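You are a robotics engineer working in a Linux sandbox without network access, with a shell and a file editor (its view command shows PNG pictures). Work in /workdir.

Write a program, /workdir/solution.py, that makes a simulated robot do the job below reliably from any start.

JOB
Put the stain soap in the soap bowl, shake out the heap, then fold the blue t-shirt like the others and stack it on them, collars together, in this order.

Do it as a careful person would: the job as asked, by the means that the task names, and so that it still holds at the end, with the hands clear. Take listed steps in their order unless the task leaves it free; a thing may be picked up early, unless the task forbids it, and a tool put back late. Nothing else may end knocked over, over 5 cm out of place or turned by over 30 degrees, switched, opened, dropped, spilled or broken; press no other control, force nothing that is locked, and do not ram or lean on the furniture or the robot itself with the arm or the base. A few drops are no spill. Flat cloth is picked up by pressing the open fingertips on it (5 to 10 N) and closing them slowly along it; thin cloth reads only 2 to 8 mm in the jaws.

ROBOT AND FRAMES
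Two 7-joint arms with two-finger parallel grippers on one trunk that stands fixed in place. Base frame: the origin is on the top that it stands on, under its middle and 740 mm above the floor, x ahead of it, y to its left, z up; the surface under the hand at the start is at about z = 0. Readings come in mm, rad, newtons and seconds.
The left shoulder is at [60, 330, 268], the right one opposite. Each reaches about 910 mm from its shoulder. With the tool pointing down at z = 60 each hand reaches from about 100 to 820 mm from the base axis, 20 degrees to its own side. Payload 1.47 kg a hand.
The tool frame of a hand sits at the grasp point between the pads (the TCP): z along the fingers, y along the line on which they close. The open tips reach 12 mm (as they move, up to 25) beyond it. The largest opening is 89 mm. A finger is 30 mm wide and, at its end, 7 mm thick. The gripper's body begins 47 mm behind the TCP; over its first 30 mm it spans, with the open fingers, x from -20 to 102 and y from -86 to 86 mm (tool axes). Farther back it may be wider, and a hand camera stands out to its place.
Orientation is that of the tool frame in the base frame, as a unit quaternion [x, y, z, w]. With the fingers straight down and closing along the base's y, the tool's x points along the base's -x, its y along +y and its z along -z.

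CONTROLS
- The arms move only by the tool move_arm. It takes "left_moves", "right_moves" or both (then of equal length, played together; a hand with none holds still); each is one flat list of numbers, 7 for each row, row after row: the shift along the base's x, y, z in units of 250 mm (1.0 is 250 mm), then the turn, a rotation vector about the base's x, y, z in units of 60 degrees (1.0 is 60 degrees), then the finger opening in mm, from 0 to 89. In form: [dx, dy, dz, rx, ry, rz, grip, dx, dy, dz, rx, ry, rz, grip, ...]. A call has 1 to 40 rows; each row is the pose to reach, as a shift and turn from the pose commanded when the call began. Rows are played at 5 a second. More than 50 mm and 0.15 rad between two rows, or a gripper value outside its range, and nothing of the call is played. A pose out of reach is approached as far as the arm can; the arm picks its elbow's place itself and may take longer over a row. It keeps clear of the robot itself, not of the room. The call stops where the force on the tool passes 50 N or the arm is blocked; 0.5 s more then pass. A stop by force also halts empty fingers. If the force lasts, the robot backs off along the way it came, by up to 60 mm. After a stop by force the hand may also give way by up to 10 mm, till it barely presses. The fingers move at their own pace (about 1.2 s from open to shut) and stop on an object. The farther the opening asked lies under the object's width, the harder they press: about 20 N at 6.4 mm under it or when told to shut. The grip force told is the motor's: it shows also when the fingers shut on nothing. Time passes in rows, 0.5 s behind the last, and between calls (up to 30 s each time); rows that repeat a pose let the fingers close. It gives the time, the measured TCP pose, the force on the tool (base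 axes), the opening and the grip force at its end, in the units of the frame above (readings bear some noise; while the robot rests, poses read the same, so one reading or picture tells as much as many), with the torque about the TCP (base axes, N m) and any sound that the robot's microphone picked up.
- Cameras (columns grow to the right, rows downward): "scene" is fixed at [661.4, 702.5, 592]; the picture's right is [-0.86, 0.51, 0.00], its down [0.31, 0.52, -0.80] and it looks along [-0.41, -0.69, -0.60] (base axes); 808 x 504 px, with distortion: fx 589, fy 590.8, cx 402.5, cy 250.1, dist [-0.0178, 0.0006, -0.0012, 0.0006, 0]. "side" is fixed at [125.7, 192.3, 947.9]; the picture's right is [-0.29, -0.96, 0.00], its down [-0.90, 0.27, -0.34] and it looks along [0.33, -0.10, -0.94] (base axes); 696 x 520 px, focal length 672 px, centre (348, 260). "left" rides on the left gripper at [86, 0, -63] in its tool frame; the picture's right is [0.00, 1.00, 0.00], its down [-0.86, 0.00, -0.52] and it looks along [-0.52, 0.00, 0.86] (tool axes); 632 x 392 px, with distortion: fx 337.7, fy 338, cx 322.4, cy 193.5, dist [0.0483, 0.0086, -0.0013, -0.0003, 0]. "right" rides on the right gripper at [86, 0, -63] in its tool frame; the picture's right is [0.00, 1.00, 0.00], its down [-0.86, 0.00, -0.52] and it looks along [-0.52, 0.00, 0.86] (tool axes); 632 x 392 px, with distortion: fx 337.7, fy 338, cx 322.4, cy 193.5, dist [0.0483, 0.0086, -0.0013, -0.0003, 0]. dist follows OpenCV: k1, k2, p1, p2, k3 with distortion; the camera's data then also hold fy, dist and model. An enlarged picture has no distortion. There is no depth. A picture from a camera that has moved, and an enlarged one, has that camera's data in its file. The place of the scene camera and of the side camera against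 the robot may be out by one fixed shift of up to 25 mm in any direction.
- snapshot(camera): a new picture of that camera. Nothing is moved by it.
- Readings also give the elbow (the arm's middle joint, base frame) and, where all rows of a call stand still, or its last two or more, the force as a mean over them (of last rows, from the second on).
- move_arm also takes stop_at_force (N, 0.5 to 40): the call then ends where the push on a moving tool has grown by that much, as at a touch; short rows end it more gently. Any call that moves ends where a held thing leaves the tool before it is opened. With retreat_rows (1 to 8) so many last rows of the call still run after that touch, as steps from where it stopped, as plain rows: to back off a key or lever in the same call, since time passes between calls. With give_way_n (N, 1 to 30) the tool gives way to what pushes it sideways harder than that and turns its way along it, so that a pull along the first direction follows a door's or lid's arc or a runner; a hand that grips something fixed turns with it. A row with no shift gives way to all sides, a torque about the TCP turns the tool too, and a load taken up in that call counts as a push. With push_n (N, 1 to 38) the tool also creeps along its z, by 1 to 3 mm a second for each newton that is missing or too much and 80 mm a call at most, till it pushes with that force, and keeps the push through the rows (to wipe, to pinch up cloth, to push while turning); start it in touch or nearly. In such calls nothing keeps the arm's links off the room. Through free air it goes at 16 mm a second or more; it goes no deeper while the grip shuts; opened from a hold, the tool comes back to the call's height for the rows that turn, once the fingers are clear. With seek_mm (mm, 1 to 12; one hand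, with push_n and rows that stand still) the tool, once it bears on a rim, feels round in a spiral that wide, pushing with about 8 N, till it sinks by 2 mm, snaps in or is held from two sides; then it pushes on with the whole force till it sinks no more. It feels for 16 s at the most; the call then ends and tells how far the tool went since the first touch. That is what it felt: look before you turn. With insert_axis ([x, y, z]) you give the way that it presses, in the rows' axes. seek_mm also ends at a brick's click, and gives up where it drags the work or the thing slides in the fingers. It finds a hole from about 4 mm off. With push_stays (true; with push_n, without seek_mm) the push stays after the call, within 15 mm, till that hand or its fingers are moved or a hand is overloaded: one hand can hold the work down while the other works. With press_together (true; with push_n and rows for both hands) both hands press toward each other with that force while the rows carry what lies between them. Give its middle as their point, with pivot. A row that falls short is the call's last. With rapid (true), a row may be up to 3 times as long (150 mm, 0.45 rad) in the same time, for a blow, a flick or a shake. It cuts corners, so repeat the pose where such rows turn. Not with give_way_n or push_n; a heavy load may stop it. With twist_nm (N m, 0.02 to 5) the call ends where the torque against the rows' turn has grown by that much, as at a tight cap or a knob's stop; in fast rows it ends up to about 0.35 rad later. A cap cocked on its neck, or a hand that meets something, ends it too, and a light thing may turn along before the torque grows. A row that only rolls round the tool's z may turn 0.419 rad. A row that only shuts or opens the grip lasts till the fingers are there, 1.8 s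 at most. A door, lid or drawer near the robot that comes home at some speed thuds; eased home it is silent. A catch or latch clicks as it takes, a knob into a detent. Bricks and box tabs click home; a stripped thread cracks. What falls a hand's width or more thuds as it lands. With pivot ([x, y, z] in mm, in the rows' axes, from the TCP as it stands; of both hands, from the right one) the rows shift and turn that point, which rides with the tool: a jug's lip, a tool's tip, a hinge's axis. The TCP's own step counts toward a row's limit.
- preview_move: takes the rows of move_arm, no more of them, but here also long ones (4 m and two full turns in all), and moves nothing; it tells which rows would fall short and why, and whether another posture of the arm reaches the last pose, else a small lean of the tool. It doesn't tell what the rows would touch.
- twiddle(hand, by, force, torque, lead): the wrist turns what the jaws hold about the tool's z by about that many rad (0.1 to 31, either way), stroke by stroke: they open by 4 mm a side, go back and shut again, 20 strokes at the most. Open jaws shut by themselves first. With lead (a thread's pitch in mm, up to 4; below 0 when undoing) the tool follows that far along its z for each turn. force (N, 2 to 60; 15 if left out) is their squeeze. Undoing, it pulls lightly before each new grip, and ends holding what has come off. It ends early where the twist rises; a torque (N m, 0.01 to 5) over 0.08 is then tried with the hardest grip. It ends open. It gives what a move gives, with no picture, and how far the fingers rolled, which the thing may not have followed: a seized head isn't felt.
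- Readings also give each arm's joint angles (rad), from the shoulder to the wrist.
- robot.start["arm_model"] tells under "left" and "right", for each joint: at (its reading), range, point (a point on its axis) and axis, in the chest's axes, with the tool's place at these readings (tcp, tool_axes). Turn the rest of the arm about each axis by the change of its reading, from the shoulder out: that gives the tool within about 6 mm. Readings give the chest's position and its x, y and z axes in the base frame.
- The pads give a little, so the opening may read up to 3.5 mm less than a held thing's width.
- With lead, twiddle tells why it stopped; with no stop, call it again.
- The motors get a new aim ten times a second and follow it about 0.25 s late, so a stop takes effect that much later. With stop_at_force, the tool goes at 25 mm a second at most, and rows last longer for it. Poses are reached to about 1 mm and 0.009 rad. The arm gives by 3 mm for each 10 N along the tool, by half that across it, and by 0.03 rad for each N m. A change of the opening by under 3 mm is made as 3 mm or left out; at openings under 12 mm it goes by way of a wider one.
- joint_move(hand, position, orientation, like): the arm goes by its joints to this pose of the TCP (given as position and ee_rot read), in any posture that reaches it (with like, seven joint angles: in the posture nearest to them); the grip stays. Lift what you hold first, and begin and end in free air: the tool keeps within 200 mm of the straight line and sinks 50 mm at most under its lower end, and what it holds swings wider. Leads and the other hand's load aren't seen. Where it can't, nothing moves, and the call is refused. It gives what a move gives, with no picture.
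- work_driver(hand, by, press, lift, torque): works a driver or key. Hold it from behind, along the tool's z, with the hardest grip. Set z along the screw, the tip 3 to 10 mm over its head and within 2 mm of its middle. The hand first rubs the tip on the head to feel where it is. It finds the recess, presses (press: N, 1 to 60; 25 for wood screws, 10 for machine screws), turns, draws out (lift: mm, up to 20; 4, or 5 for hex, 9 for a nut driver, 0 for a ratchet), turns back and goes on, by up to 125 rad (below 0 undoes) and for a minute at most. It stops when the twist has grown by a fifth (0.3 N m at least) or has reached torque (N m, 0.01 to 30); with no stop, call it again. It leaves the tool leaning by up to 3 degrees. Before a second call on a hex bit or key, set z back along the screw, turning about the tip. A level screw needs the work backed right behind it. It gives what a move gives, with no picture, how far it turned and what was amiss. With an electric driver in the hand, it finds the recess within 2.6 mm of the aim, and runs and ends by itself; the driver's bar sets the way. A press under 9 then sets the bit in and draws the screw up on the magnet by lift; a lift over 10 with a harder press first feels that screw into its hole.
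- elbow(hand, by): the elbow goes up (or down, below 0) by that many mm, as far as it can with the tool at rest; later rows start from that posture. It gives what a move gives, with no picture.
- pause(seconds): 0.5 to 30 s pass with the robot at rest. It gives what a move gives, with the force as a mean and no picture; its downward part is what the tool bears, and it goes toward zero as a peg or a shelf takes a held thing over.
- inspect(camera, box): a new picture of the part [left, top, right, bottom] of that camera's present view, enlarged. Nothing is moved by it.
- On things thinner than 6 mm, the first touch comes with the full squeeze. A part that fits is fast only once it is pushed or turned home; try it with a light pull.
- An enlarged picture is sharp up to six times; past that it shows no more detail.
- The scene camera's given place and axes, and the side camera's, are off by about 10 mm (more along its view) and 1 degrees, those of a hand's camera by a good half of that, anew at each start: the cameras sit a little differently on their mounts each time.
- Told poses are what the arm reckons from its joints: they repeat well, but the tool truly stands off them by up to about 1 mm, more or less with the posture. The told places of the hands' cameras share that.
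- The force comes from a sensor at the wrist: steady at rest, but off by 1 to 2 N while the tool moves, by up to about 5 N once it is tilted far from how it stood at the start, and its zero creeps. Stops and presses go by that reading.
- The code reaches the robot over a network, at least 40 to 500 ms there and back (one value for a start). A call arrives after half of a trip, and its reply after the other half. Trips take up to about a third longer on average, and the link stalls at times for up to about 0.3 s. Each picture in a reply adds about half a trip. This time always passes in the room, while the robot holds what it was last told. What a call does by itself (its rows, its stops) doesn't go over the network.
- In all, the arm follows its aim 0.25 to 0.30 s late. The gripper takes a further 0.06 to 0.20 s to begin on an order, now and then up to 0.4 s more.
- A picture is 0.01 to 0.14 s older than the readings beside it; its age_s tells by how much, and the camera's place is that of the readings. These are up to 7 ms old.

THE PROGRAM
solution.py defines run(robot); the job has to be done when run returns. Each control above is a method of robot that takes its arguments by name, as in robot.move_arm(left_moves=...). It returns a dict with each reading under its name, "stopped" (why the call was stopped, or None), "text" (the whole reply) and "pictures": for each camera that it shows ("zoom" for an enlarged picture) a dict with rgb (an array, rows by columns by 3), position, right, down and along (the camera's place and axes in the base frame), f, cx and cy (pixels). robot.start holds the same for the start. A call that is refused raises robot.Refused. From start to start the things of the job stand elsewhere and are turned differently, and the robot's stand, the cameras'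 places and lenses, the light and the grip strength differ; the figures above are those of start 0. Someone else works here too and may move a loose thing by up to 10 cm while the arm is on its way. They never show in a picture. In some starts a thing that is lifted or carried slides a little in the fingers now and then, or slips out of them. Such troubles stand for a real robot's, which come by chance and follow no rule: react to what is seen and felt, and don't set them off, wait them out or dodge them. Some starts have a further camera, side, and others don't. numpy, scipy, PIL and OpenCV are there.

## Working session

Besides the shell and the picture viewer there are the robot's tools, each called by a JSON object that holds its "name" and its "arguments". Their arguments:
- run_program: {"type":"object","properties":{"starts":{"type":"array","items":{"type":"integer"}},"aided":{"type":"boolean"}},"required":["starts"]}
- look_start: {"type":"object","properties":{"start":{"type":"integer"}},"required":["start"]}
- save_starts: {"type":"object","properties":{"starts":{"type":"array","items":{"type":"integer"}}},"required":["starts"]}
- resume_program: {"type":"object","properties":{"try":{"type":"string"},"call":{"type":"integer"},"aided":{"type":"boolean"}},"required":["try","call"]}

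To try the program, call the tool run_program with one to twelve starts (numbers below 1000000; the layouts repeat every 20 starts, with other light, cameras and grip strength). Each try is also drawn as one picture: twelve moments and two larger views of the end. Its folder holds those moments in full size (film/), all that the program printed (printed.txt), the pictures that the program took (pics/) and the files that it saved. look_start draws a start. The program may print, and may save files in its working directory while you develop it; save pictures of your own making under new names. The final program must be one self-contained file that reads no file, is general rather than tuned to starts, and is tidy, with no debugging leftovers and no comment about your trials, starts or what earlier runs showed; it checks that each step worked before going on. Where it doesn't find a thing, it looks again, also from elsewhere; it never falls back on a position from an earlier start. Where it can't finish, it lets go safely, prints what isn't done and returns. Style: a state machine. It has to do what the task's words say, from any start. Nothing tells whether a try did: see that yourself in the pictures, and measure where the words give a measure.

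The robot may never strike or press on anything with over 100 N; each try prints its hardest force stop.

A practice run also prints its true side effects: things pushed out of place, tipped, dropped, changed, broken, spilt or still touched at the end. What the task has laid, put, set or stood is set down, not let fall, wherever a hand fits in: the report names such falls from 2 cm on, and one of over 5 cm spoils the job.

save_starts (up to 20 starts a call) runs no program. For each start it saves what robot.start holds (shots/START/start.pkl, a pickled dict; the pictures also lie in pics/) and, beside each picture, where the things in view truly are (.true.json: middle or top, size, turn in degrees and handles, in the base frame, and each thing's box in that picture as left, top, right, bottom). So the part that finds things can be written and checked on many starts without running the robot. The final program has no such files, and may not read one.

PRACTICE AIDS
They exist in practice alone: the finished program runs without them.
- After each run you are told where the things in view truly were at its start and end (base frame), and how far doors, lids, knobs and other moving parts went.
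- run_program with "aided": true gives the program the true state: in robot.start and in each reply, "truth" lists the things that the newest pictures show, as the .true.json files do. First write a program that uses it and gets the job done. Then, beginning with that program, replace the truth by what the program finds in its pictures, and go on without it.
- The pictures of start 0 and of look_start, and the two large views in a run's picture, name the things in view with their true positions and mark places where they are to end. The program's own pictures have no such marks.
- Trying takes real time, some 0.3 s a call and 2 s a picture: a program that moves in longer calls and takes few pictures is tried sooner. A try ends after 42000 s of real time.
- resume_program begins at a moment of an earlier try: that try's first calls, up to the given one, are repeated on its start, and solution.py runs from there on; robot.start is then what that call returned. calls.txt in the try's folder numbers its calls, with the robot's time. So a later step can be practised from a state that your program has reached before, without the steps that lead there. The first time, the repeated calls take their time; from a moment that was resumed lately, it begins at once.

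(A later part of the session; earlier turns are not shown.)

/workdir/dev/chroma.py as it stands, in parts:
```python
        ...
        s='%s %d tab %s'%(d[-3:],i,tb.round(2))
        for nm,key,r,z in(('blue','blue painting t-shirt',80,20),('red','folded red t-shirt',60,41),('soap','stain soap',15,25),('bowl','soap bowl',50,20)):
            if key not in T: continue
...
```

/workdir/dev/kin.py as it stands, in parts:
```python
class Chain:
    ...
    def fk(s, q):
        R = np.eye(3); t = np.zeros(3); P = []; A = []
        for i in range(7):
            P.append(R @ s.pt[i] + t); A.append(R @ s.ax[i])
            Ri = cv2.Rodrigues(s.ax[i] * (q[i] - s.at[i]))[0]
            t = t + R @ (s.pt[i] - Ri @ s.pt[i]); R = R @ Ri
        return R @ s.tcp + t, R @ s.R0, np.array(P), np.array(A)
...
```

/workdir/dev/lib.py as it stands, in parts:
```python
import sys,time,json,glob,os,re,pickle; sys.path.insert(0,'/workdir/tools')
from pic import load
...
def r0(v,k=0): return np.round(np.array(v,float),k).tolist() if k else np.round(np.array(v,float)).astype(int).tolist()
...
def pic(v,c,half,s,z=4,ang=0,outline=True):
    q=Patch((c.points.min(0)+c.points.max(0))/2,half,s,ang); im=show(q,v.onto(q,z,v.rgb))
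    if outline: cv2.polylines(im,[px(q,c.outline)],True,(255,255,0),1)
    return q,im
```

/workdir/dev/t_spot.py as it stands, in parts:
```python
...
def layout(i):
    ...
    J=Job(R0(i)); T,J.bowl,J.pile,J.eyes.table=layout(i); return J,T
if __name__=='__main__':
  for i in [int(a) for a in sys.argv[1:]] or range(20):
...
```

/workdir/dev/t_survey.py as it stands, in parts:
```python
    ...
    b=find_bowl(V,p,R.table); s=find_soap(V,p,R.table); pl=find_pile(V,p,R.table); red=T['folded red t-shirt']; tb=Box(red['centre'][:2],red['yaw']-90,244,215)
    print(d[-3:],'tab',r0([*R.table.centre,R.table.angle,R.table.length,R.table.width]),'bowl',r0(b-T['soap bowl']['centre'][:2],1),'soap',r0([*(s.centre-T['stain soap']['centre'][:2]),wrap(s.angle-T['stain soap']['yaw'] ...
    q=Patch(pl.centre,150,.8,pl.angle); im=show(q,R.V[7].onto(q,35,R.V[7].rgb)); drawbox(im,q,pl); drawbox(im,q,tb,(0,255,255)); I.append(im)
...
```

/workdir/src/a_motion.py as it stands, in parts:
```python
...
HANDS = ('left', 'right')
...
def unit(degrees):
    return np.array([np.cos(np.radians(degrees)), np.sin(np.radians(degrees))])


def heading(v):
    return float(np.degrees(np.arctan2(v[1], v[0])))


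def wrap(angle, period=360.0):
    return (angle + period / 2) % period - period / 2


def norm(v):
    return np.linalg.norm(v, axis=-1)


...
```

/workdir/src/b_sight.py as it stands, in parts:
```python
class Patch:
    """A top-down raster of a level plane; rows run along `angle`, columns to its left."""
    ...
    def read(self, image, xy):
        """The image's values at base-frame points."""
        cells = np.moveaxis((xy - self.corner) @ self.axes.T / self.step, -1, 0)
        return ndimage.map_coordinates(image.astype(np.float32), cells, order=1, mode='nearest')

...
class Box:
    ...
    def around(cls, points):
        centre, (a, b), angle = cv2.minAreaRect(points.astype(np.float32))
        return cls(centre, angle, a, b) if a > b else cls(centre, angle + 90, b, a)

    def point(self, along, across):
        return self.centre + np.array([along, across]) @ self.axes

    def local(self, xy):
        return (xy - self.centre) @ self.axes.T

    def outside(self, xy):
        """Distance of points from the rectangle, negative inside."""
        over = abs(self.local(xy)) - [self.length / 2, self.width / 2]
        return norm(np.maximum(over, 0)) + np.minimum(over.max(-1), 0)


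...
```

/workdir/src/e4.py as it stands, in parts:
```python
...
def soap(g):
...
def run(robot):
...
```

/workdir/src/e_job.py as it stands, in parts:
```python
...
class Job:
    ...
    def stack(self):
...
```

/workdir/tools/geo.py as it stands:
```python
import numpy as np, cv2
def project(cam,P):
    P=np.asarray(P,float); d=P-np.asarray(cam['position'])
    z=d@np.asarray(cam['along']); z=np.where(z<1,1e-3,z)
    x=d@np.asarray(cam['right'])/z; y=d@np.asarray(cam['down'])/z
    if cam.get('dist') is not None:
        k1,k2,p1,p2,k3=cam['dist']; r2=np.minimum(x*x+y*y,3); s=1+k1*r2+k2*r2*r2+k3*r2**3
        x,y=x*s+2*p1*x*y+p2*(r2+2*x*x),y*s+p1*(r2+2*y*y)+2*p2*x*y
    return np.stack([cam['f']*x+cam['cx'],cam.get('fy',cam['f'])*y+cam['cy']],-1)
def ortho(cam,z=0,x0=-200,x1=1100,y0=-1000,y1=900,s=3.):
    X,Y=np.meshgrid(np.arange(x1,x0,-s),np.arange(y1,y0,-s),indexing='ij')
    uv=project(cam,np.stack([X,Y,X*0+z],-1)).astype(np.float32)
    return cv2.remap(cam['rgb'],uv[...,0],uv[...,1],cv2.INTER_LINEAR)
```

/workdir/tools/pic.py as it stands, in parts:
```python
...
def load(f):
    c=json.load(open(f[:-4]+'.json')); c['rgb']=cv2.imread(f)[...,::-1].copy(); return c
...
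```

View /workdir/runs/008_start30/film.png

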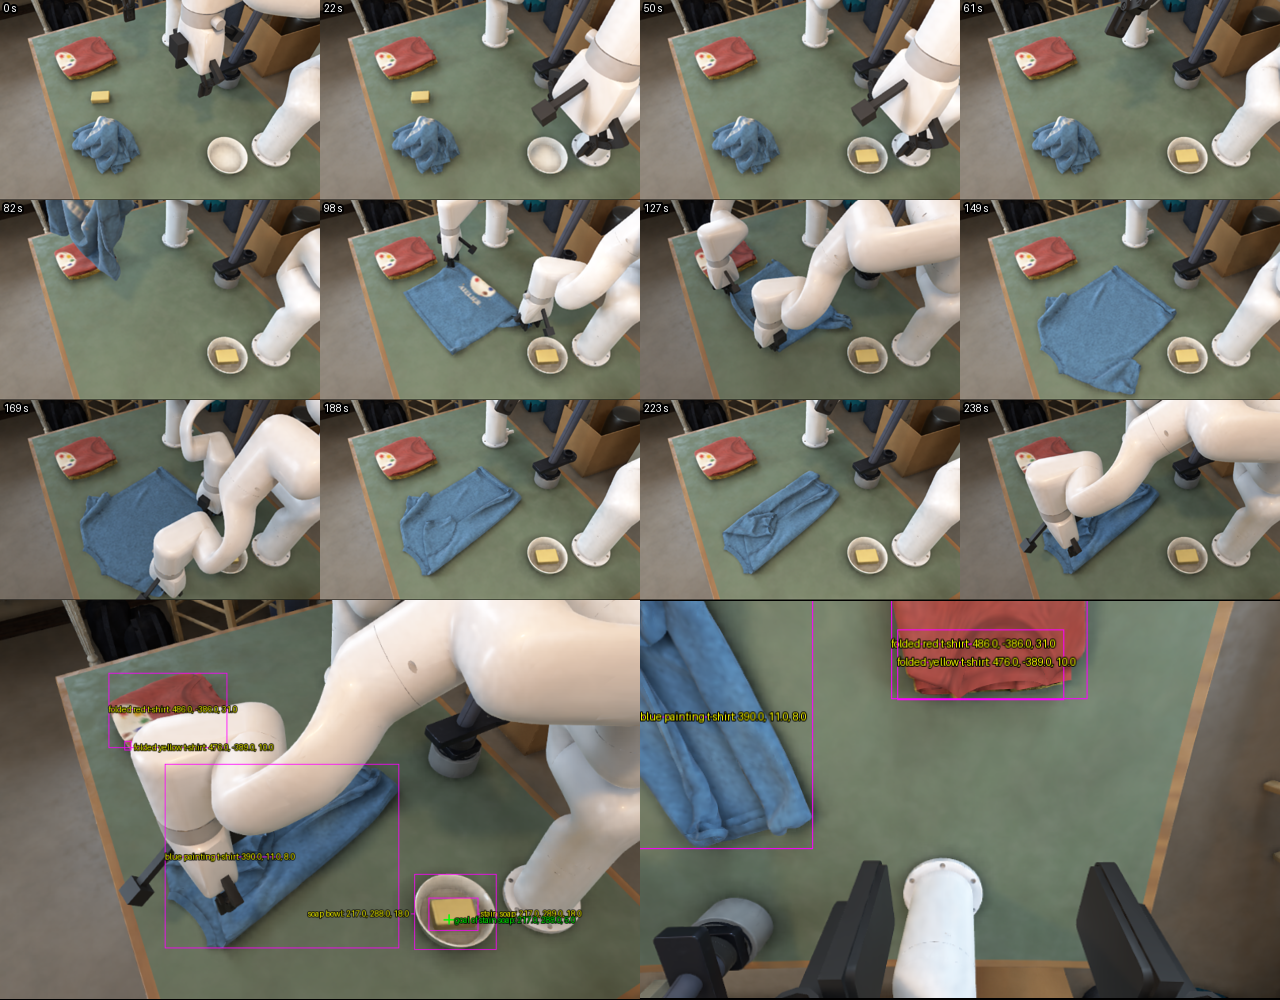

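```bash
cd /workdir && cat runs/008_start30/printed.txt; cut -c1-200 runs/008_start30/log.txt | head -150; python -c "
import pickle; s=pickle.load(open('shots/0/start.pkl','rb')); print(s.keys()); print({k:(v if k!='rgb' else v.shape) for k,v in s['pictures']['left'].items()})"
```

```text
trouble it found no way there; nothing moved
1 snapshot t 0.0 real 2 left {'own_corners': [[628, 42, 2], [549, 39, 1], [553, 162, 1], [594, -22, 3]], 'neck': [469, 131, 2], 'lies_open': 0.17, 'top_z': 128.0}
2 snapshot t 0.0 real 2 right {'own_corners': [[628, 42, 2], [549, 39, 1], [553, 162, 1], [594, -22, 3]], 'neck': [469, 131, 2], 'lies_open': 0.17, 'top_z': 128.0}
3 joint_move t 4.2 real 10   R [326, -370, 384] 88.8 [0.2, 0.1, 0.1]   | q [-0.2, -0.8, -0.0, 2.3, 0.0, 1.5, -0.2]
4 joint_move t 7.8 real 10   L [326, 370, 383] 88.8 [-0.3, -0.1, 0.0]   | q [-0.2, -0.8, -0.0, 2.3, 0.0, 1.5, -0.2]
5 joint_move t 9.5 real 6   L [388, 330, 581] 88.8 [-0.8, -0.7, 0.0]   | q [-0.0, -0.7, 0.0, 1.8, 0.0, 1.5, 0.0]
6 snapshot t 0.0 real 2 left {'own_corners': [[628, 42, 2], [549, 39, 1], [553, 162, 1], [594, -22, 3]], 'neck': [469, 131, 2], 'lies_open': 0.17, 'top_z': 128.0}
7 joint_move t 11.7 real 5   L [395, 11, 580] 88.8 [-1.1, -0.1, 0.0]   | q [0.6, -0.2, 0.0, 1.4, 0.3, 1.5, -0.6]
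8 snapshot t 0.0 real 2 left {'own_corners': [[628, 42, 2], [549, 39, 1], [553, 162, 1], [594, -22, 3]], 'neck': [469, 131, 2], 'lies_open': 0.17, 'top_z': 128.0}
9 joint_move t 15.2 real 9   L [474, 319, 421] 88.8 [-0.3, -0.8, -0.1]   | q [0.3, -0.3, 0.1, 2.0, -0.5, 1.4, 1.4]
10 snapshot t 0.0 real 2 left {'own_corners': [[628, 42, 2], [549, 39, 1], [553, 162, 1], [594, -22, 3]], 'neck': [469, 131, 2], 'lies_open': 0.17, 'top_z': 128.0}
11 joint_move t 18.3 real 8   L [326, 370, 384] 88.8 [-0.3, -0.1, 0.5]   | q [-0.2, -0.8, -0.0, 2.3, 0.0, 1.5, -0.2]
12 joint_move t 19.9 real 5   R [388, -330, 581] 88.8 [0.0, -0.1, -0.1]   | q [-0.0, -0.7, -0.0, 1.8, 0.0, 1.5, -0.0]
13 snapshot t 0.0 real 2 right {'own_corners': [[628, 42, 2], [549, 39, 1], [553, 162, 1], [594, -22, 3]], 'neck': [469, 131, 2], 'lies_open': 0.17, 'top_z': 128.0}
14 joint_move t 21.9 real 5   R [395, -10, 580] 88.8 [0.0, -0.1, 0.2]   | q [0.6, -0.2, 0.0, 1.4, 0.3, 1.5, -0.6]
15 snapshot t 0.0 real 3 right {'own_corners': [[628, 42, 2], [549, 39, 1], [553, 162, 1], [594, -22, 3]], 'neck': [469, 131, 2], 'lies_open': 0.17, 'top_z': 128.0}
16 joint_move t 25.5 real 10   R [474, -320, 421] 88.8 [0.1, 0.2, 0.1]   | q [0.2, -0.3, 0.1, 2.0, -0.5, 1.4, 1.4]
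17 snapshot t 0.0 real 2 right {'own_corners': [[628, 42, 2], [549, 39, 1], [553, 162, 1], [594, -22, 3]], 'neck': [469, 131, 2], 'lies_open': 0.17, 'top_z': 128.0}
18 joint_move t 28.6 real 9   R [326, -370, 383] 88.8 [0.0, 0.1, 0.0]   | q [-0.2, -0.8, -0.0, 2.3, 0.0, 1.5, -0.2]
soap right 0.0
19 move_arm t 30.1 real 5 1  R [326, -370, 383] 70.0 [0.0, 0.0, 0.0]   | q [-0.2, -0.8, -0.0, 2.3, 0.0, 1.5, -0.2]
20 joint_move t 33.0 real 9   R [500, -141, 214] 70.0 [0.1, 0.0, 0.0]   | q [0.3, 0.0, 0.1, 2.0, -0.0, 1.1, 0.8]
21 snapshot t 0.0 real 2 right {'own_corners': [[628, 42, 2], [549, 39, 1], [553, 162, 1], [594, -22, 3]], 'neck': [469, 131, 2], 'lies_open': 0.17, 'top_z': 128.0}
22 move_arm t 35.7 real 8 4  R [500, -140, 28] 70.0 [0.1, 0.0, 0.0]   | q [0.4, 0.4, 0.0, 2.2, 0.0, 0.6, 0.8]
23 move_arm t 37.5 real 6 1  R [500, -140, 28] 44.8 [0.3, 0.4, 0.2]   | q [0.4, 0.4, 0.0, 2.2, 0.0, 0.6, 0.8]
24 move_arm t 42.6 real 20 18  R [217, 288, 35] 44.8 [0.0, -0.3, -0.8]   | q [1.1, 0.8, 0.3, 1.4, -0.3, 0.9, 1.9]
25 move_arm t 44.8 real 8 1  R [218, 288, 35] 58.4 [0.1, -0.1, 0.2]   | q [1.1, 0.8, 0.3, 1.4, -0.3, 0.9, 1.9]
26 move_arm t 46.2 real 4 3  R [217, 287, 153] 58.4 [0.0, 0.1, -0.7]   | q [1.1, 0.7, 0.3, 1.4, -0.2, 1.2, 1.8]
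27 snapshot t 0.0 real 2 right {'own_corners': [[628, 42, 2], [549, 39, 1], [553, 162, 1], [594, -22, 3]], 'neck': [469, 131, 2], 'lies_open': 0.17, 'top_z': 128.0}
28 joint_move t 49.8 real 9   R [326, -370, 384] 58.4 [0.1, 0.1, -0.1]   | q [-0.2, -0.8, -0.0, 2.3, 0.0, 1.5, -0.2]
29 move_arm t 50.8 real 4 1  L [326, 370, 384] 88.8 [-0.2, 0.0, 0.1]   | q [-0.2, -0.8, -0.0, 2.3, 0.0, 1.5, -0.2]
30 joint_move t 53.3 real 7   L [328, -1, 591] 88.8 [-1.1, -0.9, -0.4]   | q [1.1, -0.1, 0.1, 1.3, -0.5, 1.8, 1.0]
31 snapshot t 0.0 real 2 left {'own_corners': [[628, 42, 2], [549, 39, 1], [553, 162, 1], [594, -22, 3]], 'neck': [469, 131, 2], 'lies_open': 0.17, 'top_z': 128.0}
32 move_arm t 55.3 real 4 4 {'rapid': True} L [388, 141, 560] 88.8 [-0.8, -1.3, -0.2]   | q [1.1, -0.5, -0.2, 1.7, -0.5, 1.6, 0.8]
33 snapshot t 0.0 real 2 left {'own_corners': [[628, 42, 2], [549, 39, 1], [553, 162, 1], [594, -22, 3]], 'neck': [469, 131, 2], 'lies_open': 0.17, 'top_z': 128.0}
34 snapshot t 0.0 real 3 scene {'own_corners': [[628, 42, 2], [549, 39, 1], [553, 162, 1], [594, -22, 3]], 'neck': [469, 131, 2], 'lies_open': 0.17, 'top_z': 128.0}
35 move_arm t 57.1 real 3 1  L [388, 140, 561] 88.8 [-0.6, -1.2, -0.3]   | q [1.1, -0.5, -0.2, 1.7, -0.5, 1.6, 0.8]
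36 joint_move t 58.4 real 3   L [387, 62, 591] 88.8 [-0.8, -0.8, -0.5]   | q [0.9, -0.2, 0.0, 1.4, -0.4, 1.6, 0.8]
37 snapshot t 0.0 real 2 left {'own_corners': [[628, 42, 2], [549, 39, 1], [553, 162, 1], [594, -22, 3]], 'neck': [469, 131, 2], 'lies_open': 0.17, 'top_z': 128.0}
38 move_arm t 60.4 real 4 4 {'rapid': True} L [448, 202, 560] 88.8 [-0.9, -0.6, 0.1]   | q [0.8, -0.5, -0.2, 1.7, -0.4, 1.4, 0.5]
39 snapshot t 0.0 real 2 left {'own_corners': [[628, 42, 2], [549, 39, 1], [553, 162, 1], [594, -22, 3]], 'neck': [469, 131, 2], 'lies_open': 0.17, 'top_z': 128.0}
40 snapshot t 0.0 real 2 scene {'own_corners': [[628, 42, 2], [549, 39, 1], [553, 162, 1], [594, -22, 3]], 'neck': [469, 131, 2], 'lies_open': 0.17, 'top_z': 128.0}
place 144 [250. -50.] 15
spread [np.float64(7.3)] {'left': [89, 0, 0, 40, -7], 'right': [139, 0, 0, 58, -7]}
41 joint_move t 63.6 real 7   L [326, 370, 383] 88.8 [-0.1, 0.0, -0.3]   | q [-0.2, -0.8, -0.0, 2.3, 0.0, 1.5, -0.2]
42 move_arm t 65.4 real 5 1  L [326, 370, 383] 45.2 [-0.3, 0.3, -0.4] R [326, -370, 384] 45.2 [0.4, -0.1, 0.1]   | q [-0.2, -0.8, -0.0, 2.3, 0.0, 1.5, -0.2] [-0.2, -0.8, -0.0, 2.3, 0.0, 1.5, -0.2]
43 joint_move t 68.6 real 10   L [554, 169, 194] 45.2 [-0.2, 0.4, -0.1]   | q [0.2, 0.2, 0.1, 1.9, -0.0, 1.0, 1.9]
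44 joint_move t 72.4 real 13   R [630, -16, 194] 45.2 [0.0, -0.1, -0.1]   | q [0.5, 0.7, 0.0, 1.2, -0.0, 1.3, -1.9]
45 snapshot t 0.0 real 2 left {'own_corners': [[628, 42, 2], [549, 39, 1], [553, 162, 1], [594, -22, 3]], 'neck': [469, 131, 2], 'lies_open': 0.17, 'top_z': 128.0}
46 snapshot t 0.0 real 2 right {'own_corners': [[628, 42, 2], [549, 39, 1], [553, 162, 1], [594, -22, 3]], 'neck': [469, 131, 2], 'lies_open': 0.17, 'top_z': 128.0}
47 move_arm t 75.5 real 54 4  L [554, 169, 44] 45.2 [0.3, 0.3, -0.2] R [630, -15, 45] 45.2 [-0.1, -0.2, 0.3]   | q [0.3, 0.4, -0.0, 2.0, 0.0, 0.7, 1.9] [0.5, 0.8, 0.0, 1.4, -0.0, 1.0, -1.9]
48 move_arm t 79.6 real 250 10 {'push_n': 7} L [555, 167, 27] 5.2 [-1.4, -0.4, 6.8] R [632, -15, 29] 6.0 [-0.7, -0.8, 6.3]   | q [0.3, 0.5, -0.0, 2.0, 0.0, 0.6, 1.9] [0.5, 0.9, 0.0, 1.4, -0.0, 0.9, -1
49 move_arm t 82.4 real 138 10 {'rapid': True} L [450, 109, 624] 5.2 [-0.6, -1.4, -0.9] R [495, -87, 617] 5.2 [0.5, -0.1, -0.3]   | q [0.5, -0.1, 0.3, 1.3, -0.5, 1.6, 2.1] [0.5, -0.4, 0.1, 1.8, -0.3, 
50 move_arm t 88.9 real 287 3 {'stop_at_force': 2.5} L [415, 236, 624] 5.2 [-0.3, -4.2, -0.6] R [530, -215, 617] 5.2 [-0.6, 2.5, -0.4] stopped in row 3 (left hand): the force on the tool changed by as
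span 449.58828103718497
51 move_arm t 91.1 real 136 7 {'rapid': True} L [419, 228, 626] 5.2 [-0.5, -2.8, -0.8] R [531, -208, 621] 5.2 [1.5, 2.3, -0.6]   | q [0.5, -0.5, 0.1, 1.6, -0.4, 1.5, 1.9] [0.6, -0.5, -0.2, 1.9, -0.2, 
52 snapshot t 0.0 real 16 scene {'own_corners': [[470, -218, 366], [373, 89, 333], [435, 228, 607], [561, -209, 560]], 'neck': [473, 1, 448], 'lies_open': 0.18, 'top_z': 621.0}
53 move_arm t 95.8 real 243 17 {'rapid': True} L [194, 163, 32] 4.8 [-0.1, 0.7, 0.5] R [307, -262, 33] 5.2 [1.0, 0.6, 2.5]   | q [0.9, -0.4, 0.0, 3.1, 0.0, 0.4, 2.3] [0.5, -0.3, -0.3, 3.0, -0.2, 0.4, 
54 move_arm t 98.2 real 92 1  L [194, 163, 32] 40.0 [-0.1, 0.8, -0.2] R [307, -262, 31] 39.2 [0.0, 0.0, 0.9]   | q [0.9, -0.4, 0.0, 3.1, 0.0, 0.4, 2.3] [0.5, -0.3, -0.3, 3.0, -0.2, 0.4, -1.9]
55 move_arm t 99.8 real 41 4  L [194, 162, 154] 40.0 [0.2, 0.4, 0.0] R [306, -263, 153] 39.2 [0.1, -0.1, -0.2]   | q [0.9, -0.9, 0.0, 3.0, 0.0, 1.1, 2.3] [0.5, -0.7, -0.2, 2.9, -0.2, 1.0, -1.9]
56 joint_move t 102.7 real 7   R [325, -370, 384] 39.2 [0.0, 0.0, -0.1]   | q [-0.2, -0.8, 0.0, 2.3, 0.0, 1.5, -0.2]
57 move_arm t 104.5 real 4 1  L [194, 162, 154] 88.8 [0.3, 0.5, -0.1]   | q [0.9, -0.9, 0.0, 3.0, 0.0, 1.1, 2.3]
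58 joint_move t 107.5 real 9   L [287, -56, 591] 88.8 [-1.1, -0.3, -0.3]   | q [1.3, 0.0, 0.1, 1.1, -0.6, 1.9, 1.1]
59 snapshot t 0.0 real 2 left {'own_corners': [[554, -204, 4], [482, 138, 13], [196, 169, 10], [330, -263, 12]], 'neck': [386, -24, 2], 'lies_open': 0.61, 'top_z': 28.0}
60 move_arm t 109.5 real 4 4 {'rapid': True} L [348, 84, 560] 88.8 [-0.9, -0.7, -0.3]   | q [1.2, -0.4, -0.1, 1.6, -0.5, 1.6, 1.0]
61 snapshot t 0.0 real 2 left {'own_corners': [[554, -204, 4], [482, 138, 13], [196, 169, 10], [330, -263, 12]], 'neck': [386, -24, 2], 'lies_open': 0.61, 'top_z': 28.0}
62 snapshot t 0.0 real 3 scene {'own_corners': [[554, -204, 4], [482, 138, 13], [196, 169, 10], [330, -263, 12]], 'neck': [386, -24, 2], 'lies_open': 0.61, 'top_z': 28.0}
place 61 [190. -40.] 15
spread [np.float64(10.2)] {'left': [-78, 0, -15, 58, 3], 'right': [-258, 0, -15, 58, 3]}
63 joint_move t 113.0 real 8   L [325, 370, 384] 88.8 [-0.1, -0.1, 0.3]   | q [-0.2, -0.8, -0.0, 2.3, 0.0, 1.5, -0.2]
64 move_arm t 114.6 real 4 1  L [325, 370, 383] 45.2 [-0.6, -0.1, 0.2] R [326, -370, 383] 45.2 [0.2, 0.0, -0.3]   | q [-0.2, -0.8, -0.0, 2.3, 0.0, 1.5, -0.2] [-0.2, -0.8, 0.0, 2.3, 0.0, 1.5, -0.2]
65 joint_move t 117.3 real 7   L [467, 116, 194] 45.2 [0.1, 0.5, 0.0]   | q [0.4, 0.0, 0.0, 2.1, -0.0, 1.0, -0.9]
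66 joint_move t 119.9 real 7   R [531, -189, 194] 45.2 [0.1, -0.2, -0.3]   | q [0.2, 0.1, 0.1, 2.0, -0.0, 1.0, -1.5]
67 snapshot t 0.0 real 2 left {'own_corners': [[554, -204, 4], [482, 138, 13], [196, 169, 10], [330, -263, 12]], 'neck': [386, -24, 2], 'lies_open': 0.61, 'top_z': 28.0}
68 snapshot t 0.0 real 2 right {'own_corners': [[554, -204, 4], [482, 138, 13], [196, 169, 10], [330, -263, 12]], 'neck': [386, -24, 2], 'lies_open': 0.61, 'top_z': 28.0}
69 move_arm t 123.0 real 35 4  L [466, 115, 32] 45.2 [-0.3, 0.4, -0.1] R [530, -190, 31] 45.2 [0.2, 0.0, -0.3]   | q [0.5, 0.3, -0.0, 2.3, -0.0, 0.5, -0.9] [0.3, 0.4, 0.0, 2.2, -0.0, 0.6, -1.5]
70 move_arm t 126.6 real 203 7 {'push_n': 7} L [468, 114, 27] 4.0 [-0.9, -0.3, 6.9] R [532, -189, 26] 3.6 [-1.3, -0.7, 7.4]   | q [0.5, 0.3, 0.0, 2.3, 0.0, 0.5, -0.9] [0.3, 0.4, 0.0, 2.2, -0.0, 0.6, -
71 move_arm t 130.2 real 168 9 {'rapid': True} L [371, 171, 618] 4.0 [-1.5, -1.9, -0.7] R [451, -132, 619] 3.2 [-0.1, 0.4, 0.2]   | q [0.4, -0.7, 0.3, 1.9, -0.6, 1.3, -0.6] [0.3, -0.6, 0.2, 2.0, -0.1,
72 move_arm t 133.1 real 128 7 {'rapid': True} L [371, 171, 618] 4.0 [-1.6, -2.3, -0.6] R [452, -131, 618] 3.2 [0.1, -0.1, -0.2]   | q [0.4, -0.7, 0.3, 1.9, -0.6, 1.3, -0.6] [0.3, -0.6, 0.2, 2.0, -0.1
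73 snapshot t 0.0 real 11 scene {'own_corners': [[473, -143, 608], [379, 191, 610], [409, 212, 244], [531, -100, 237]], 'neck': [443, 39, 158], 'lies_open': 0.12, 'top_z': 618.0}
74 move_arm t 138.1 real 187 19 {'rapid': True} L [151, 100, 30] 4.0 [1.3, 1.4, 3.2] R [228, -178, 31] 3.2 [1.6, 0.7, 4.8]   | q [0.9, -0.1, 0.3, 2.8, 0.0, 0.7, -0.1] [0.5, -0.3, 0.5, 3.0, -0.2, 0.6, 
75 move_arm t 141.3 real 112 1  L [151, 100, 30] 40.0 [0.5, 0.6, -0.1] R [226, -179, 33] 40.4 [0.3, 0.1, -0.2]   | q [0.9, -0.1, 0.3, 2.8, 0.0, 0.7, -0.1] [0.5, -0.3, 0.5, 3.0, -0.1, 0.6, -0.8]
76 move_arm t 142.7 real 38 3  L [151, 101, 149] 40.0 [0.4, 0.2, -0.2] R [226, -180, 149] 40.4 [0.2, -0.2, -0.4]   | q [0.9, -0.5, 0.3, 2.7, 0.1, 1.2, -0.2] [0.6, -0.7, 0.3, 2.8, -0.0, 1.1, -1.0]
77 joint_move t 144.6 real 14   R [326, -371, 384] 40.4 [0.2, -0.2, -0.4]   | q [-0.2, -0.8, -0.0, 2.3, 0.0, 1.5, -0.2]
78 move_arm t 146.3 real 7 1  L [151, 101, 149] 88.8 [0.4, 0.4, -0.2]   | q [0.9, -0.5, 0.3, 2.7, 0.1, 1.2, -0.2]
79 joint_move t 148.8 real 8   L [323, 30, 591] 88.8 [-0.8, -0.6, -0.1]   | q [1.1, -0.2, 0.1, 1.4, -0.5, 1.7, 1.0]
80 snapshot t 0.0 real 3 left {'own_corners': [[243, -199, 14], [152, 126, 18], [430, 304, 11], [553, -158, 2]], 'neck': [609, 91, 2], 'lies_open': 0.9, 'top_z': 30.0}
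81 move_arm t 150.9 real 5 4 {'rapid': True} L [383, 170, 560] 88.8 [-1.4, -0.5, -0.1]   | q [1.0, -0.6, -0.2, 1.7, -0.5, 1.6, 0.8]
82 snapshot t 0.0 real 2 left {'own_corners': [[243, -199, 14], [152, 126, 18], [430, 304, 11], [553, -158, 2]], 'neck': [609, 91, 2], 'lies_open': 0.9, 'top_z': 30.0}
83 snapshot t 0.0 real 2 scene {'own_corners': [[243, -199, 14], [152, 126, 18], [430, 304, 11], [553, -158, 2]], 'neck': [609, 91, 2], 'lies_open': 0.9, 'top_z': 30.0}
fold side [np.float64(4.1), np.float64(0.6)] ['right', 'left']
84 joint_move t 154.1 real 8   L [325, 370, 383] 88.8 [0.0, 0.4, 0.0]   | q [-0.2, -0.8, -0.0, 2.3, 0.0, 1.5, -0.2]
85 move_arm t 155.9 real 6 1  L [326, 370, 384] 45.2 [0.0, 0.1, 0.4] R [326, -370, 384] 45.2 [0.1, -0.1, -0.4]   | q [-0.2, -0.8, -0.0, 2.3, 0.0, 1.5, -0.2] [-0.2, -0.8, -0.0, 2.3, 0.0, 1.5, -0.2]
86 joint_move t 159.1 real 11   R [175, 117, 154] 45.2 [0.2, 0.2, -0.6]   | q [1.1, 0.1, 0.2, 2.2, -0.0, 0.9, -2.1]
87 joint_move t 160.9 real 6   L [434, 290, 154] 45.2 [0.1, 0.7, 0.0]   | q [0.1, -0.2, 0.0, 2.5, 0.0, 0.9, 0.4]
88 move_arm t 162.4 real 21 3  L [435, 290, 31] 45.2 [-0.2, 0.7, -0.2] R [175, 117, 33] 45.6 [0.2, 0.1, 0.6]   | q [0.1, 0.1, 0.0, 2.6, -0.0, 0.4, 0.4] [1.1, 0.3, 0.2, 2.3, -0.1, 0.6, -2.0]
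89 move_arm t 169.4 real 254 7 {'push_n': 7} L [436, 289, 27] 4.8 [-0.4, -0.6, 8.0] R [176, 118, 27] 6.4 [0.1, -1.0, 7.2]   | q [0.1, 0.1, 0.0, 2.6, 0.0, 0.4, 0.4] [1.1, 0.3, 0.2, 2.3, -0.1, 0.5, -2.0
90 move_arm t 173.8 real 153 14  L [516, 20, 39] 4.8 [-0.3, 0.8, -0.2] R [206, 14, 34] 6.4 [0.7, 0.6, 1.8]   | q [0.4, 0.5, 0.2, 1.9, -0.2, 0.7, 1.0] [1.0, 0.1, 0.2, 2.6, -0.0, 0.5, -2.2]
91 snapshot t 0.0 real 18 scene {'own_corners': [[228, -185, 15], [182, 28, 26], [522, 22, 21], [547, -161, 3]], 'neck': [601, 99, 2], 'lies_open': 0.64, 'top_z': 40.0}
92 move_arm t 176.5 real 102 1  L [516, 20, 39] 39.6 [-0.2, 0.6, -0.2] R [206, 14, 34] 39.6 [0.0, 0.0, -0.2]   | q [0.4, 0.5, 0.2, 1.9, -0.2, 0.7, 1.0] [1.0, 0.1, 0.2, 2.6, -0.0, 0.5, -2.2]
93 move_arm t 177.9 real 47 3  L [520, 5, 151] 39.6 [0.3, 0.7, -0.3] R [211, -2, 149] 39.6 [0.0, -0.1, -0.3]   | q [0.4, 0.4, 0.2, 1.8, -0.1, 1.0, 1.0] [1.0, -0.3, 0.2, 2.5, 0.1, 0.9, -2.3]
94 joint_move t 181.3 real 40   R [326, -371, 384] 39.6 [0.0, 0.0, -0.4]   | q [-0.2, -0.8, -0.0, 2.3, 0.0, 1.5, -0.2]
95 move_arm t 183.1 real 6 1  L [521, 4, 151] 88.4 [-0.1, 0.5, 0.0]   | q [0.4, 0.4, 0.2, 1.8, -0.1, 1.0, 1.0]
96 joint_move t 184.9 real 6   L [322, 30, 591] 88.4 [-1.2, -0.7, -0.1]   | q [1.1, -0.3, 0.1, 1.4, -0.5, 1.7, 1.0]
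97 snapshot t 0.0 real 3 left {'own_corners': [[228, -186, 15], [195, 10, 48], [523, -6, 12], [547, -161, 3]], 'neck': [601, 99, 2], 'lies_open': 0.65, 'top_z': 54.0}
98 move_arm t 186.9 real 5 4 {'rapid': True} L [382, 170, 560] 88.4 [-1.3, -0.7, 0.0]   | q [1.0, -0.6, -0.2, 1.7, -0.5, 1.6, 0.8]
99 snapshot t 0.0 real 2 left {'own_corners': [[228, -186, 15], [195, 10, 48], [523, -6, 12], [547, -161, 3]], 'neck': [601, 99, 2], 'lies_open': 0.65, 'top_z': 54.0}
100 snapshot t 0.0 real 3 scene {'own_corners': [[228, -186, 15], [195, 10, 48], [523, -6, 12], [547, -161, 3]], 'neck': [601, 99, 2], 'lies_open': 0.65, 'top_z': 54.0}
fold side [np.float64(0.0), np.float64(1.9)] ['left', 'right']
101 joint_move t 190.1 real 9   L [325, 371, 383] 88.4 [-0.5, 0.6, -0.3]   | q [-0.2, -0.8, -0.0, 2.3, 0.0, 1.5, -0.2]
102 move_arm t 191.9 real 5 1  L [326, 371, 383] 44.8 [-0.4, 0.5, -0.2] R [326, -370, 383] 45.6 [-0.1, 0.1, -0.3]   | q [-0.2, -0.8, -0.0, 2.3, 0.0, 1.5, -0.2] [-0.2, -0.8, -0.0, 2.3, 0.0, 1.5, -0.2]
103 joint_move t 194.5 real 9   L [258, -179, 153] 44.8 [0.1, 0.4, -0.5]   | q [1.2, 0.3, 0.0, 1.8, -0.0, 1.0, -1.6]
104 joint_move t 196.7 real 7   R [548, -143, 153] 45.6 [-0.5, 0.1, -0.3]   | q [0.3, 0.3, 0.1, 1.9, -0.0, 0.9, 0.1]
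105 move_arm t 198.3 real 17 3  L [258, -179, 31] 44.8 [0.1, 0.5, 0.1] R [549, -144, 31] 45.6 [-0.1, -0.1, -0.1]   | q [1.1, 0.5, 0.1, 1.9, -0.0, 0.7, -1.6] [0.4, 0.5, 0.0, 2.0, -0.0, 0.6, 0.1]
106 move_arm t 205.2 real 247 7 {'push_n': 7} L [258, -180, 27] 2.4 [-0.3, 1.8, 6.9] R [550, -142, 26] 2.8 [-0.7, 0.9, 7.1]   | q [1.1, 0.5, 0.1, 1.9, -0.0, 0.7, -1.6] [0.3, 0.5, 0.0, 2.0, 0.0, 0.6, 0
107 move_arm t 208.0 real 96 10  L [225, -75, 34] 2.4 [0.3, 0.4, 0.8] R [484, 58, 38] 2.8 [0.0, 0.1, -0.1]   | q [1.1, 0.3, 0.1, 2.4, -0.0, 0.5, -1.6] [0.7, 0.6, 0.1, 1.8, -0.1, 0.8, 0.5]
108 snapshot t 0.0 real 13 scene {'own_corners': [[174, -84, 9], [195, -12, 47], [517, -7, 10], [475, 53, 18]], 'neck': [596, 95, 2], 'lies_open': 0.48, 'top_z': 52.0}
109 move_arm t 210.0 real 64 1  L [225, -75, 34] 40.4 [0.1, 0.6, 0.0] R [484, 58, 38] 40.0 [-0.1, -0.2, -0.4]   | q [1.1, 0.3, 0.1, 2.4, -0.0, 0.5, -1.6] [0.7, 0.6, 0.1, 1.8, -0.1, 0.8, 0.5]
110 move_arm t 212.2 real 34 3  L [220, -59, 149] 40.4 [0.0, 0.4, -0.1] R [479, 73, 149] 40.0 [0.1, -0.1, -0.4]   | q [1.1, -0.1, 0.1, 2.3, 0.0, 0.9, -1.7] [0.7, 0.5, 0.1, 1.7, -0.1, 1.0, 0.5]
111 joint_move t 215.3 real 9   R [327, -370, 384] 40.0 [-0.1, 0.1, -0.1]   | q [-0.2, -0.8, -0.0, 2.3, 0.0, 1.5, -0.2]
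112 move_arm t 216.9 real 4 1  L [220, -59, 149] 88.8 [0.1, 0.5, -0.1]   | q [1.1, -0.1, 0.1, 2.3, 0.0, 0.9, -1.7]
113 joint_move t 220.9 real 11   L [323, 31, 591] 88.8 [-1.0, -0.9, -0.1]   | q [1.1, -0.2, 0.1, 1.4, -0.5, 1.7, 1.0]
114 snapshot t 0.0 real 3 left {'own_corners': [[175, -94, 9], [195, -12, 47], [518, -12, 8], [474, 55, 14]], 'neck': [596, 95, 2], 'lies_open': 0.49, 'top_z': 52.0}
115 move_arm t 222.8 real 5 4 {'rapid': True} L [383, 170, 560] 88.8 [-1.3, -1.1, -0.4]   | q [1.0, -0.6, -0.2, 1.7, -0.5, 1.6, 0.8]
116 snapshot t 0.0 real 2 left {'own_corners': [[175, -94, 9], [195, -12, 47], [518, -12, 8], [474, 55, 14]], 'neck': [596, 95, 2], 'lies_open': 0.49, 'top_z': 52.0}
117 snapshot t 0.0 real 3 scene {'own_corners': [[175, -94, 9], [195, -12, 47], [518, -12, 8], [474, 55, 14]], 'neck': [596, 95, 2], 'lies_open': 0.49, 'top_z': 52.0}
fold half [np.float64(51.7), np.float64(290.9)] ['left', 'right']
118 move_arm t 224.9 real 5 1  L [383, 170, 560] 88.8 [-1.2, -1.2, -0.2]   | q [1.0, -0.6, -0.2, 1.7, -0.5, 1.6, 0.8]
119 joint_move t 226.5 real 4   L [387, 44, 591] 88.8 [-1.1, -0.6, -0.4]   | q [1.0, -0.2, -0.1, 1.3, -0.5, 1.7, 0.9]
120 snapshot t 0.0 real 2 left {'own_corners': [[175, -94, 9], [195, -12, 47], [518, -12, 8], [474, 55, 14]], 'neck': [596, 95, 2], 'lies_open': 0.49, 'top_z': 52.0}
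121 move_arm t 228.4 real 6 4 {'rapid': True} L [447, 185, 560] 88.8 [-1.2, -1.0, -0.2]   | q [0.9, -0.4, -0.3, 1.7, -0.4, 1.5, 0.6]
122 snapshot t 0.0 real 2 left {'own_corners': [[175, -94, 9], [195, -12, 47], [518, -12, 8], [474, 55, 14]], 'neck': [596, 95, 2], 'lies_open': 0.49, 'top_z': 52.0}
123 snapshot t 0.0 real 3 scene {'own_corners': [[175, -94, 9], [195, -12, 47], [518, -12, 8], [474, 55, 14]], 'neck': [596, 95, 2], 'lies_open': 0.49, 'top_z': 52.0}
carry -9.215178942325792 [np.float64(32.8), np.float64(381.6)] ['left', 'right']
124 joint_move t 231.8 real 8   L [326, 370, 384] 88.8 [-0.1, 0.0, 0.3]   | q [-0.2, -0.8, -0.0, 2.3, 0.0, 1.5, -0.2]
125 move_arm t 233.8 real 4 1  L [326, 370, 384] 64.8 [0.0, 0.2, 0.2] R [326, -370, 384] 64.8 [-0.2, -0.2, -0.2]   | q [-0.2, -0.8, -0.0, 2.3, 0.0, 1.5, -0.2] [-0.2, -0.8, -0.0, 2.3, 0.0, 1.5, -0.2]
126 joint_move t 236.8 real 7   L [551, 141, 154] 64.8 [-0.1, 0.2, -0.1]   | q [0.4, 0.3, 0.0, 1.9, 0.0, 0.9, 0.6]
127 joint_move REFUSED it found no way there; nothing moved
TROUBLE it found no way there; nothing moved
128 snapshot t 0.0 real 2 scene {'own_corners': [[175, -94, 9], [195, -12, 47], [518, -12, 8], [474, 55, 14]], 'neck': [596, 95, 2], 'lies_open': 0.49, 'top_z': 52.0}
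dict_keys(['stopped', 'text', 'time_s', 'left_position', 'left_ee_rot', 'left_force', 'left_torque', 'left_opening', 'left_grip_force', 'left_joint angles', 'left_elbow', 'right_position', 'right_ee_rot', 'right_force', 'right_torque', 'right_opening', 'right_grip_force', 'right_joint angles', 'right_elbow', 'chest position', 'chest axes', 'pictures', 'arm_model'])
{'position': array([272.1, 293.7, 426. ]), 'right': array([-8.e-04,  1.e+00, -2.e-04]), 'down': array([8.547e-01, 8.000e-04, 5.190e-01]), 'along': array([ 5.190e-01,  3.000e-04, -8.547e-01]), 'f': 337.7, 'cx': 322.4, 'cy': 193.5, 'fy': 338.0, 'dist': array([ 0.0483,  0.0086, -0.0013, -0.0003,  0.    ]), 'model': 'radial', 'age_s': 0.022, 'rgb': (392, 632, 3)}
```

```bash
cd /workdir && cat dev/kin.py tools/pic.py && cat > tools/fake3.py <<'EOF'
"""Kinematics + flat rendered world with a scripted shirt, for catching code errors. exec after dev/lib.py"""
import sys; sys.path.insert(0,'/workdir/tools')
from fake import Fake
exec(open('/workdir/dev/t_spot.py').read().split("if __name__")[0].split('\n',1)[1])
class Fake3(Fake):
    def __init__(s,n,truth=True):
        super().__init__(n); T,s.bowl,s.pile,s.table=layout(n%20); rng=np.random.default_rng(n); s.rng=rng
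        so=T.get('stain soap'); s.soap=Box(so['centre'][:2],so['yaw'],70,45) if so else Box((500,-100),20,70,45)
        b=T['blue painting t-shirt']; s.F=Box(b['centre'][:2],heading(np.array(b['neck'][:2])-b['centre'][:2]),0,0)
        s.P=Patch((450,0),(800,1000),2.); t=ndimage.gaussian_filter(rng.normal(size=s.P.shape),3); t2=ndimage.gaussian_filter(rng.normal(size=s.P.shape),8)
        s.tex=(1+.04*t/t.std()+.04*t2/t2.std())[...,None].astype(np.float32)
        s.set_poly([(118,-9),(100,-20),(96,-45),(70,-60),(65,-92),(22,-100),(-40,-85),(-90,-45),(-129,8),(-85,50),(-8,78),(60,70)],s.F); s.stage='heap'; s.motif=np.zeros(len(s.pts),bool)
        s.pinch=None; s.has_soap=None; s.cam=s.start['pictures']; s.st.pop('pictures'); s.start['pictures']=s.cam
    def set_poly(s,poly,F):
        g=np.stack(np.meshgrid(np.arange(-140,520,1.3),np.arange(-290,290,1.3)),-1).reshape(-1,2); from matplotlib.path import Path
        s.mat=g[Path(poly).contains_points(g)]; s.pts=F.centre+s.mat@F.axes
    def tip(s,h):
        p,R=s.C[h].fk(s.q[h])[:2]; return p+24*R[:,2]
    def rep(s):
        r=super().rep(); r['stopped']=None; return r
    def move_arm(s,**kw):
        H=[h for h in HANDS if h+'_moves' in kw]; before={h:s.tip(h) for h in H}
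        if 'stop_at_force' in kw and s.pinch and len(H)==2:
            for h in H: kw[h+'_moves']=kw[h+'_moves'][:7]
        r=super().move_arm(**kw); g={h:kw[h+'_moves'][-1] for h in H}
        if 'push_n' in kw and max(g.values())==0: s.pinch={h:s.tip(h)[:2] for h in H}; s.top=0
        elif s.pinch:
            s.top=max(s.top,*[s.tip(h)[2] for h in H])
            if max(g.values())>5: s.drop({h:before[h][:2] for h in s.pinch}); s.pinch=None
        for h in H:
            if g[h]==10 and norm(s.tip(h)[:2]-s.soap.centre)<15 and s.tip(h)[2]<30: s.has_soap=h
            if s.has_soap==h:
                s.soap=Box(s.tip(h)[:2],s.soap.angle,70,45)
                if g[h]>45: s.has_soap=None
                else: s.st[h+'_opening']=44.
            if s.pinch and h in s.pinch: s.st[h+'_opening']=3.
        return s.rep()
    def drop(s,E):
        S=s.pinch; half=[(0,176),(250,176),(280,210),(365,266),(450,170),(490,60),(470,0)]; full=half+[(x,-y) for x,y in half[::-1]]
        if s.top>400:
            mid=(E['left']+E['right'])/2; a=heading(E['left']-E['right'])-90+s.rng.normal()*2
            if s.stage!='up':
                s.set_poly([(0,172),(230,175),(350,240),(360,190),(330,0),(360,-190),(350,-240),(230,-175),(0,-172)],Box(mid+350*unit(a),a+180+s.rng.normal()*6,0,0)); s.stage='up'
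                s.motif=(abs(s.mat[:,0]-270)<45)&(abs(s.mat[:,1])<55)
            else:
                s.set_poly(full,Box(mid-10*unit(a),a,0,0)); s.stage='flat'; s.motif=np.zeros(len(s.pts),bool); s.layer=np.zeros(len(s.pts))
        elif s.stage=='packet':
            h=list(S)[0]; c=s.pts.mean(0); B=Box.around(s.pts); a=min([B.angle+k*90 for k in range(4)],key=lambda a:abs(wrap(a-heading(S[h]-c))))
            g=min([s.pile.angle+k*90 for k in range(4)],key=lambda a:abs(wrap(a-heading(E[h]-s.pile.centre))))+s.rng.normal()*3
            s.pts=E[h]+(16+s.rng.normal()*6)*unit(g)+Box(S[h],a,0,0).local(s.pts)@Box((0,0),g,0,0).axes
        else:
            M=[(S[h]+E[h])/2+(E[h]-S[h])/norm(E[h]-S[h])*10 for h in S]; w=sum(S[h]-E[h] for h in S); w=w/norm(w); long=abs(w@(s.pts[s.mat[:,0]>400].mean(0)-s.pts[s.mat[:,0]<50].mean(0)))>300
            if len(M)==2: n=unit(heading(M[0]-M[1])+90); w=n*np.sign(n@w)
            d=(s.pts-M[0])@w; s.pts=s.pts-2*np.maximum(d,0)[:,None]*w
            if long: s.stage='packet'; s.motif=(d>0)&(abs(s.mat[:,0]-280)<45)&(abs(s.mat[:,1])<55)
        print('   fake:',s.stage)
    def snapshot(s,camera):
        if camera=='scene': return {'pictures':{'scene':s.cam['scene']},'text':''}
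        p,R=s.C[camera].fk(s.q[camera])[:2]; pic=dict(s.cam[camera]); A=np.array([[0,1,0],[-.8547,0,-.519],[-.519,0,.8547]])@R.T
        pic.update(position=p+R@[86,0,-63],right=A[0],down=A[1],along=A[2]); u=np.stack(np.meshgrid(np.arange(632.),np.arange(392.)),-1).reshape(-1,1,2)
        if not hasattr(s,'fl'): s.fl={}
        if camera not in s.fl: s.fl[camera]=cv2.undistortPoints(u,np.array([[pic['f'],0,pic['cx']],[0,pic['fy'],pic['cy']],[0,0,1]]),np.array(pic['dist']))[:,0]
        ray=(np.c_[s.fl[camera],np.ones(len(u))]@A).reshape(392,632,3); ray[...,2]=np.minimum(ray[...,2],-1e-3)
        on=lambda z: pic['position'][:2]+ray[...,:2]*((z-pic['position'][2])/ray[...,2:])
        im=np.zeros((392,632,3),np.float32)+[110,92,80]; xy=on(0); im[s.table.outside(xy)<-10]=[105,128,96]; im*=s.P.read(s.tex[...,0],xy)[...,None]
        def cloth(sel,z):
            m=np.zeros(s.P.shape,np.uint8); c=((s.pts[sel]-s.P.corner)/2).round().astype(int); m[c[:,0],c[:,1]]=1; return s.P.read(m,on(z))>.5
        im[norm(on(35)-s.bowl)<63]=[200,195,190]; im[s.soap.outside(on(12))<0]=[215,190,110]
        xy=on(35); im[s.pile.outside(xy)<0]=[165,70,62]; im[(norm(xy-s.pile.point(100,0))<55)&(s.pile.outside(xy)<0)]=[205,195,185]
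        z=51 if s.pile.outside(s.pts.mean(0))<0 else 4; im[cloth(slice(None),z)]=[62,108,150]; im[cloth(s.motif,z)]=[205,195,185]
        pic['rgb']=np.clip(im+s.rng.normal(size=im.shape)*1.5,0,255).astype(np.uint8); s.lastpic=pic['rgb']
        return {'pictures':{camera:pic},'text':''}
EOF
cat > dev/t_fake.py <<'EOF'
import os; os.chdir('/workdir')
exec(open('/workdir/dev/lib.py').read()); exec(open('/workdir/tools/fake3.py').read())
for n in map(int,sys.argv[1:]):
    R=Fake3(n); J=Job(R); t=time.time()
    for k in dir(J):
        if k in('survey','put_soap','check_soap','size_up','shake_out','lay_flat','fold_side','fold_half','stack','check_stack'):
            def w(f):
                def g(): print(f.__name__,'t %.0f cpu %.0f'%(R.t,time.time()-t)); return f()
                g.__name__=f.__name__; return g
            setattr(J,k,w(getattr(J,k)))
    J.run(); B=Box.around(R.pts); print('END',n,r0(R.pile.local(B.centre)),r0([B.length,B.width]))
EOF
python -c "import matplotlib; print(matplotlib.__version__)"; time python dev/t_fake.py 3
```

```text
class Chain:
    def __init__(s, model, chest):
        s.at = np.array(model['at']); s.lim = np.array(model['range']); s.pt = np.array(model['point']) + chest
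        s.ax = np.array(model['axis']); s.ax /= np.linalg.norm(s.ax, axis=1)[:, None]
        s.tcp = np.array(model['tcp']) + chest; s.R0 = Rot.from_matrix(np.array(model['tool_axes']).T).as_matrix()
    def fk(s, q):
        R = np.eye(3); t = np.zeros(3); P = []; A = []
        for i in range(7):
            P.append(R @ s.pt[i] + t); A.append(R @ s.ax[i])
            Ri = cv2.Rodrigues(s.ax[i] * (q[i] - s.at[i]))[0]
            t = t + R @ (s.pt[i] - Ri @ s.pt[i]); R = R @ Ri
        return R @ s.tcp + t, R @ s.R0, np.array(P), np.array(A)
    def ik(s, q, p, R, it=30):
        q = np.array(q, float)
        for k in range(it):
            t, M, P, A = s.fk(q)
            e = np.r_[(p - t) / 300, cv2.Rodrigues(R @ M.T)[0].ravel()]
            if np.abs(e).max() < 1e-3: break
            J = np.vstack([np.cross(A, t - P).T / 300, A.T])
            w = np.ones(7)
            for _ in range(2):
                dq = w * (J.T @ np.linalg.solve((J * w) @ J.T + 1e-3 * np.eye(6), e))
                bad = (q + dq < s.lim[:, 0]) | (q + dq > s.lim[:, 1])
                if not bad.any(): break
                w[bad] = 0
            q = np.clip(q + dq * min(1, .3 / max(np.abs(dq).max(), 1e-9)), s.lim[:, 0], s.lim[:, 1])
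        return q, np.linalg.norm(e[:3]) * 300, np.linalg.norm(e[3:])
import json, cv2, numpy as np, sys, glob
sys.path.insert(0,'/workdir/tools')
from geo import *
def load(f):
    c=json.load(open(f[:-4]+'.json')); c['rgb']=cv2.imread(f)[...,::-1].copy(); return c
def grid(im,x1,y1,s,step=100):
    im=im.copy(); h,w=im.shape[:2]
    for x in range(int(x1//step*step),int(x1-h*s),-step):
        r=int((x1-x)/s); cv2.line(im,(0,r),(w,r),(255,255,0),1); cv2.putText(im,str(x),(2,r-2),0,.35,(255,255,255))
    for y in range(int(y1//step*step),int(y1-w*s),-step):
        c=int((y1-y)/s); cv2.line(im,(c,0),(c,h),(255,255,0),1); cv2.putText(im,str(y),(c+2,10),0,.35,(255,255,255))
    return imTraceback (most recent call last):
  File "<string>", line 1, in <module>
    import matplotlib; print(matplotlib.__version__)
    ^^^^^^^^^^^^^^^^^
ModuleNotFoundError: No module named 'matplotlib'
Traceback (most recent call last):
  File "/workdir/dev/t_fake.py", line 4, in <module>
    R=Fake3(n); J=Job(R); t=time.time()
  File "<string>", line 12, in __init__
  File "<string>", line 15, in set_poly
ModuleNotFoundError: No module named 'matplotlib'

real	0m1.124s
user	0m0.925s
sys	0m0.182s
```

```bash
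cd /workdir && python - <<'EOF'
s=open('tools/fake3.py').read()
s=s.replace("; from matplotlib.path import Path\n        s.mat=g[Path(poly).contains_points(g)];","\n        m=cv2.fillPoly(np.zeros((800,700),np.uint8),[(np.array(poly)+[200,350])[:,::-1].astype(np.int32)],1); c=(g+[200,350]).astype(int); s.mat=g[m[c[:,0],c[:,1]]>0];")
open('tools/fake3.py','w').write(s)
EOF
time python dev/t_fake.py 3
```

```text
survey t 0 cpu 0Traceback (most recent call last):
  File "/workdir/dev/t_fake.py", line 11, in <module>
    J.run(); B=Box.around(R.pts); print('END',n,r0(R.pile.local(B.centre)),r0([B.length,B.width]))
    ~~~~~^^
  File "e_job.py", line 22, in run
  File "/workdir/dev/t_fake.py", line 8, in g
    def g(): print(f.__name__,'t %.0f cpu %.0f'%(R.t,time.time()-t)); return f()
                                                                             ~^^
  File "e_job.py", line 60, in survey
  File "b_sight.py", line 259, in look_round
  File "b_sight.py", line 251, in shoot
  File "b_sight.py", line 81, in __init__
ValueError: The truth value of an array with more than one element is ambiguous. Use a.any() or a.all()

real	0m1.094s
user	0m1.229s
sys	0m0.097s
```

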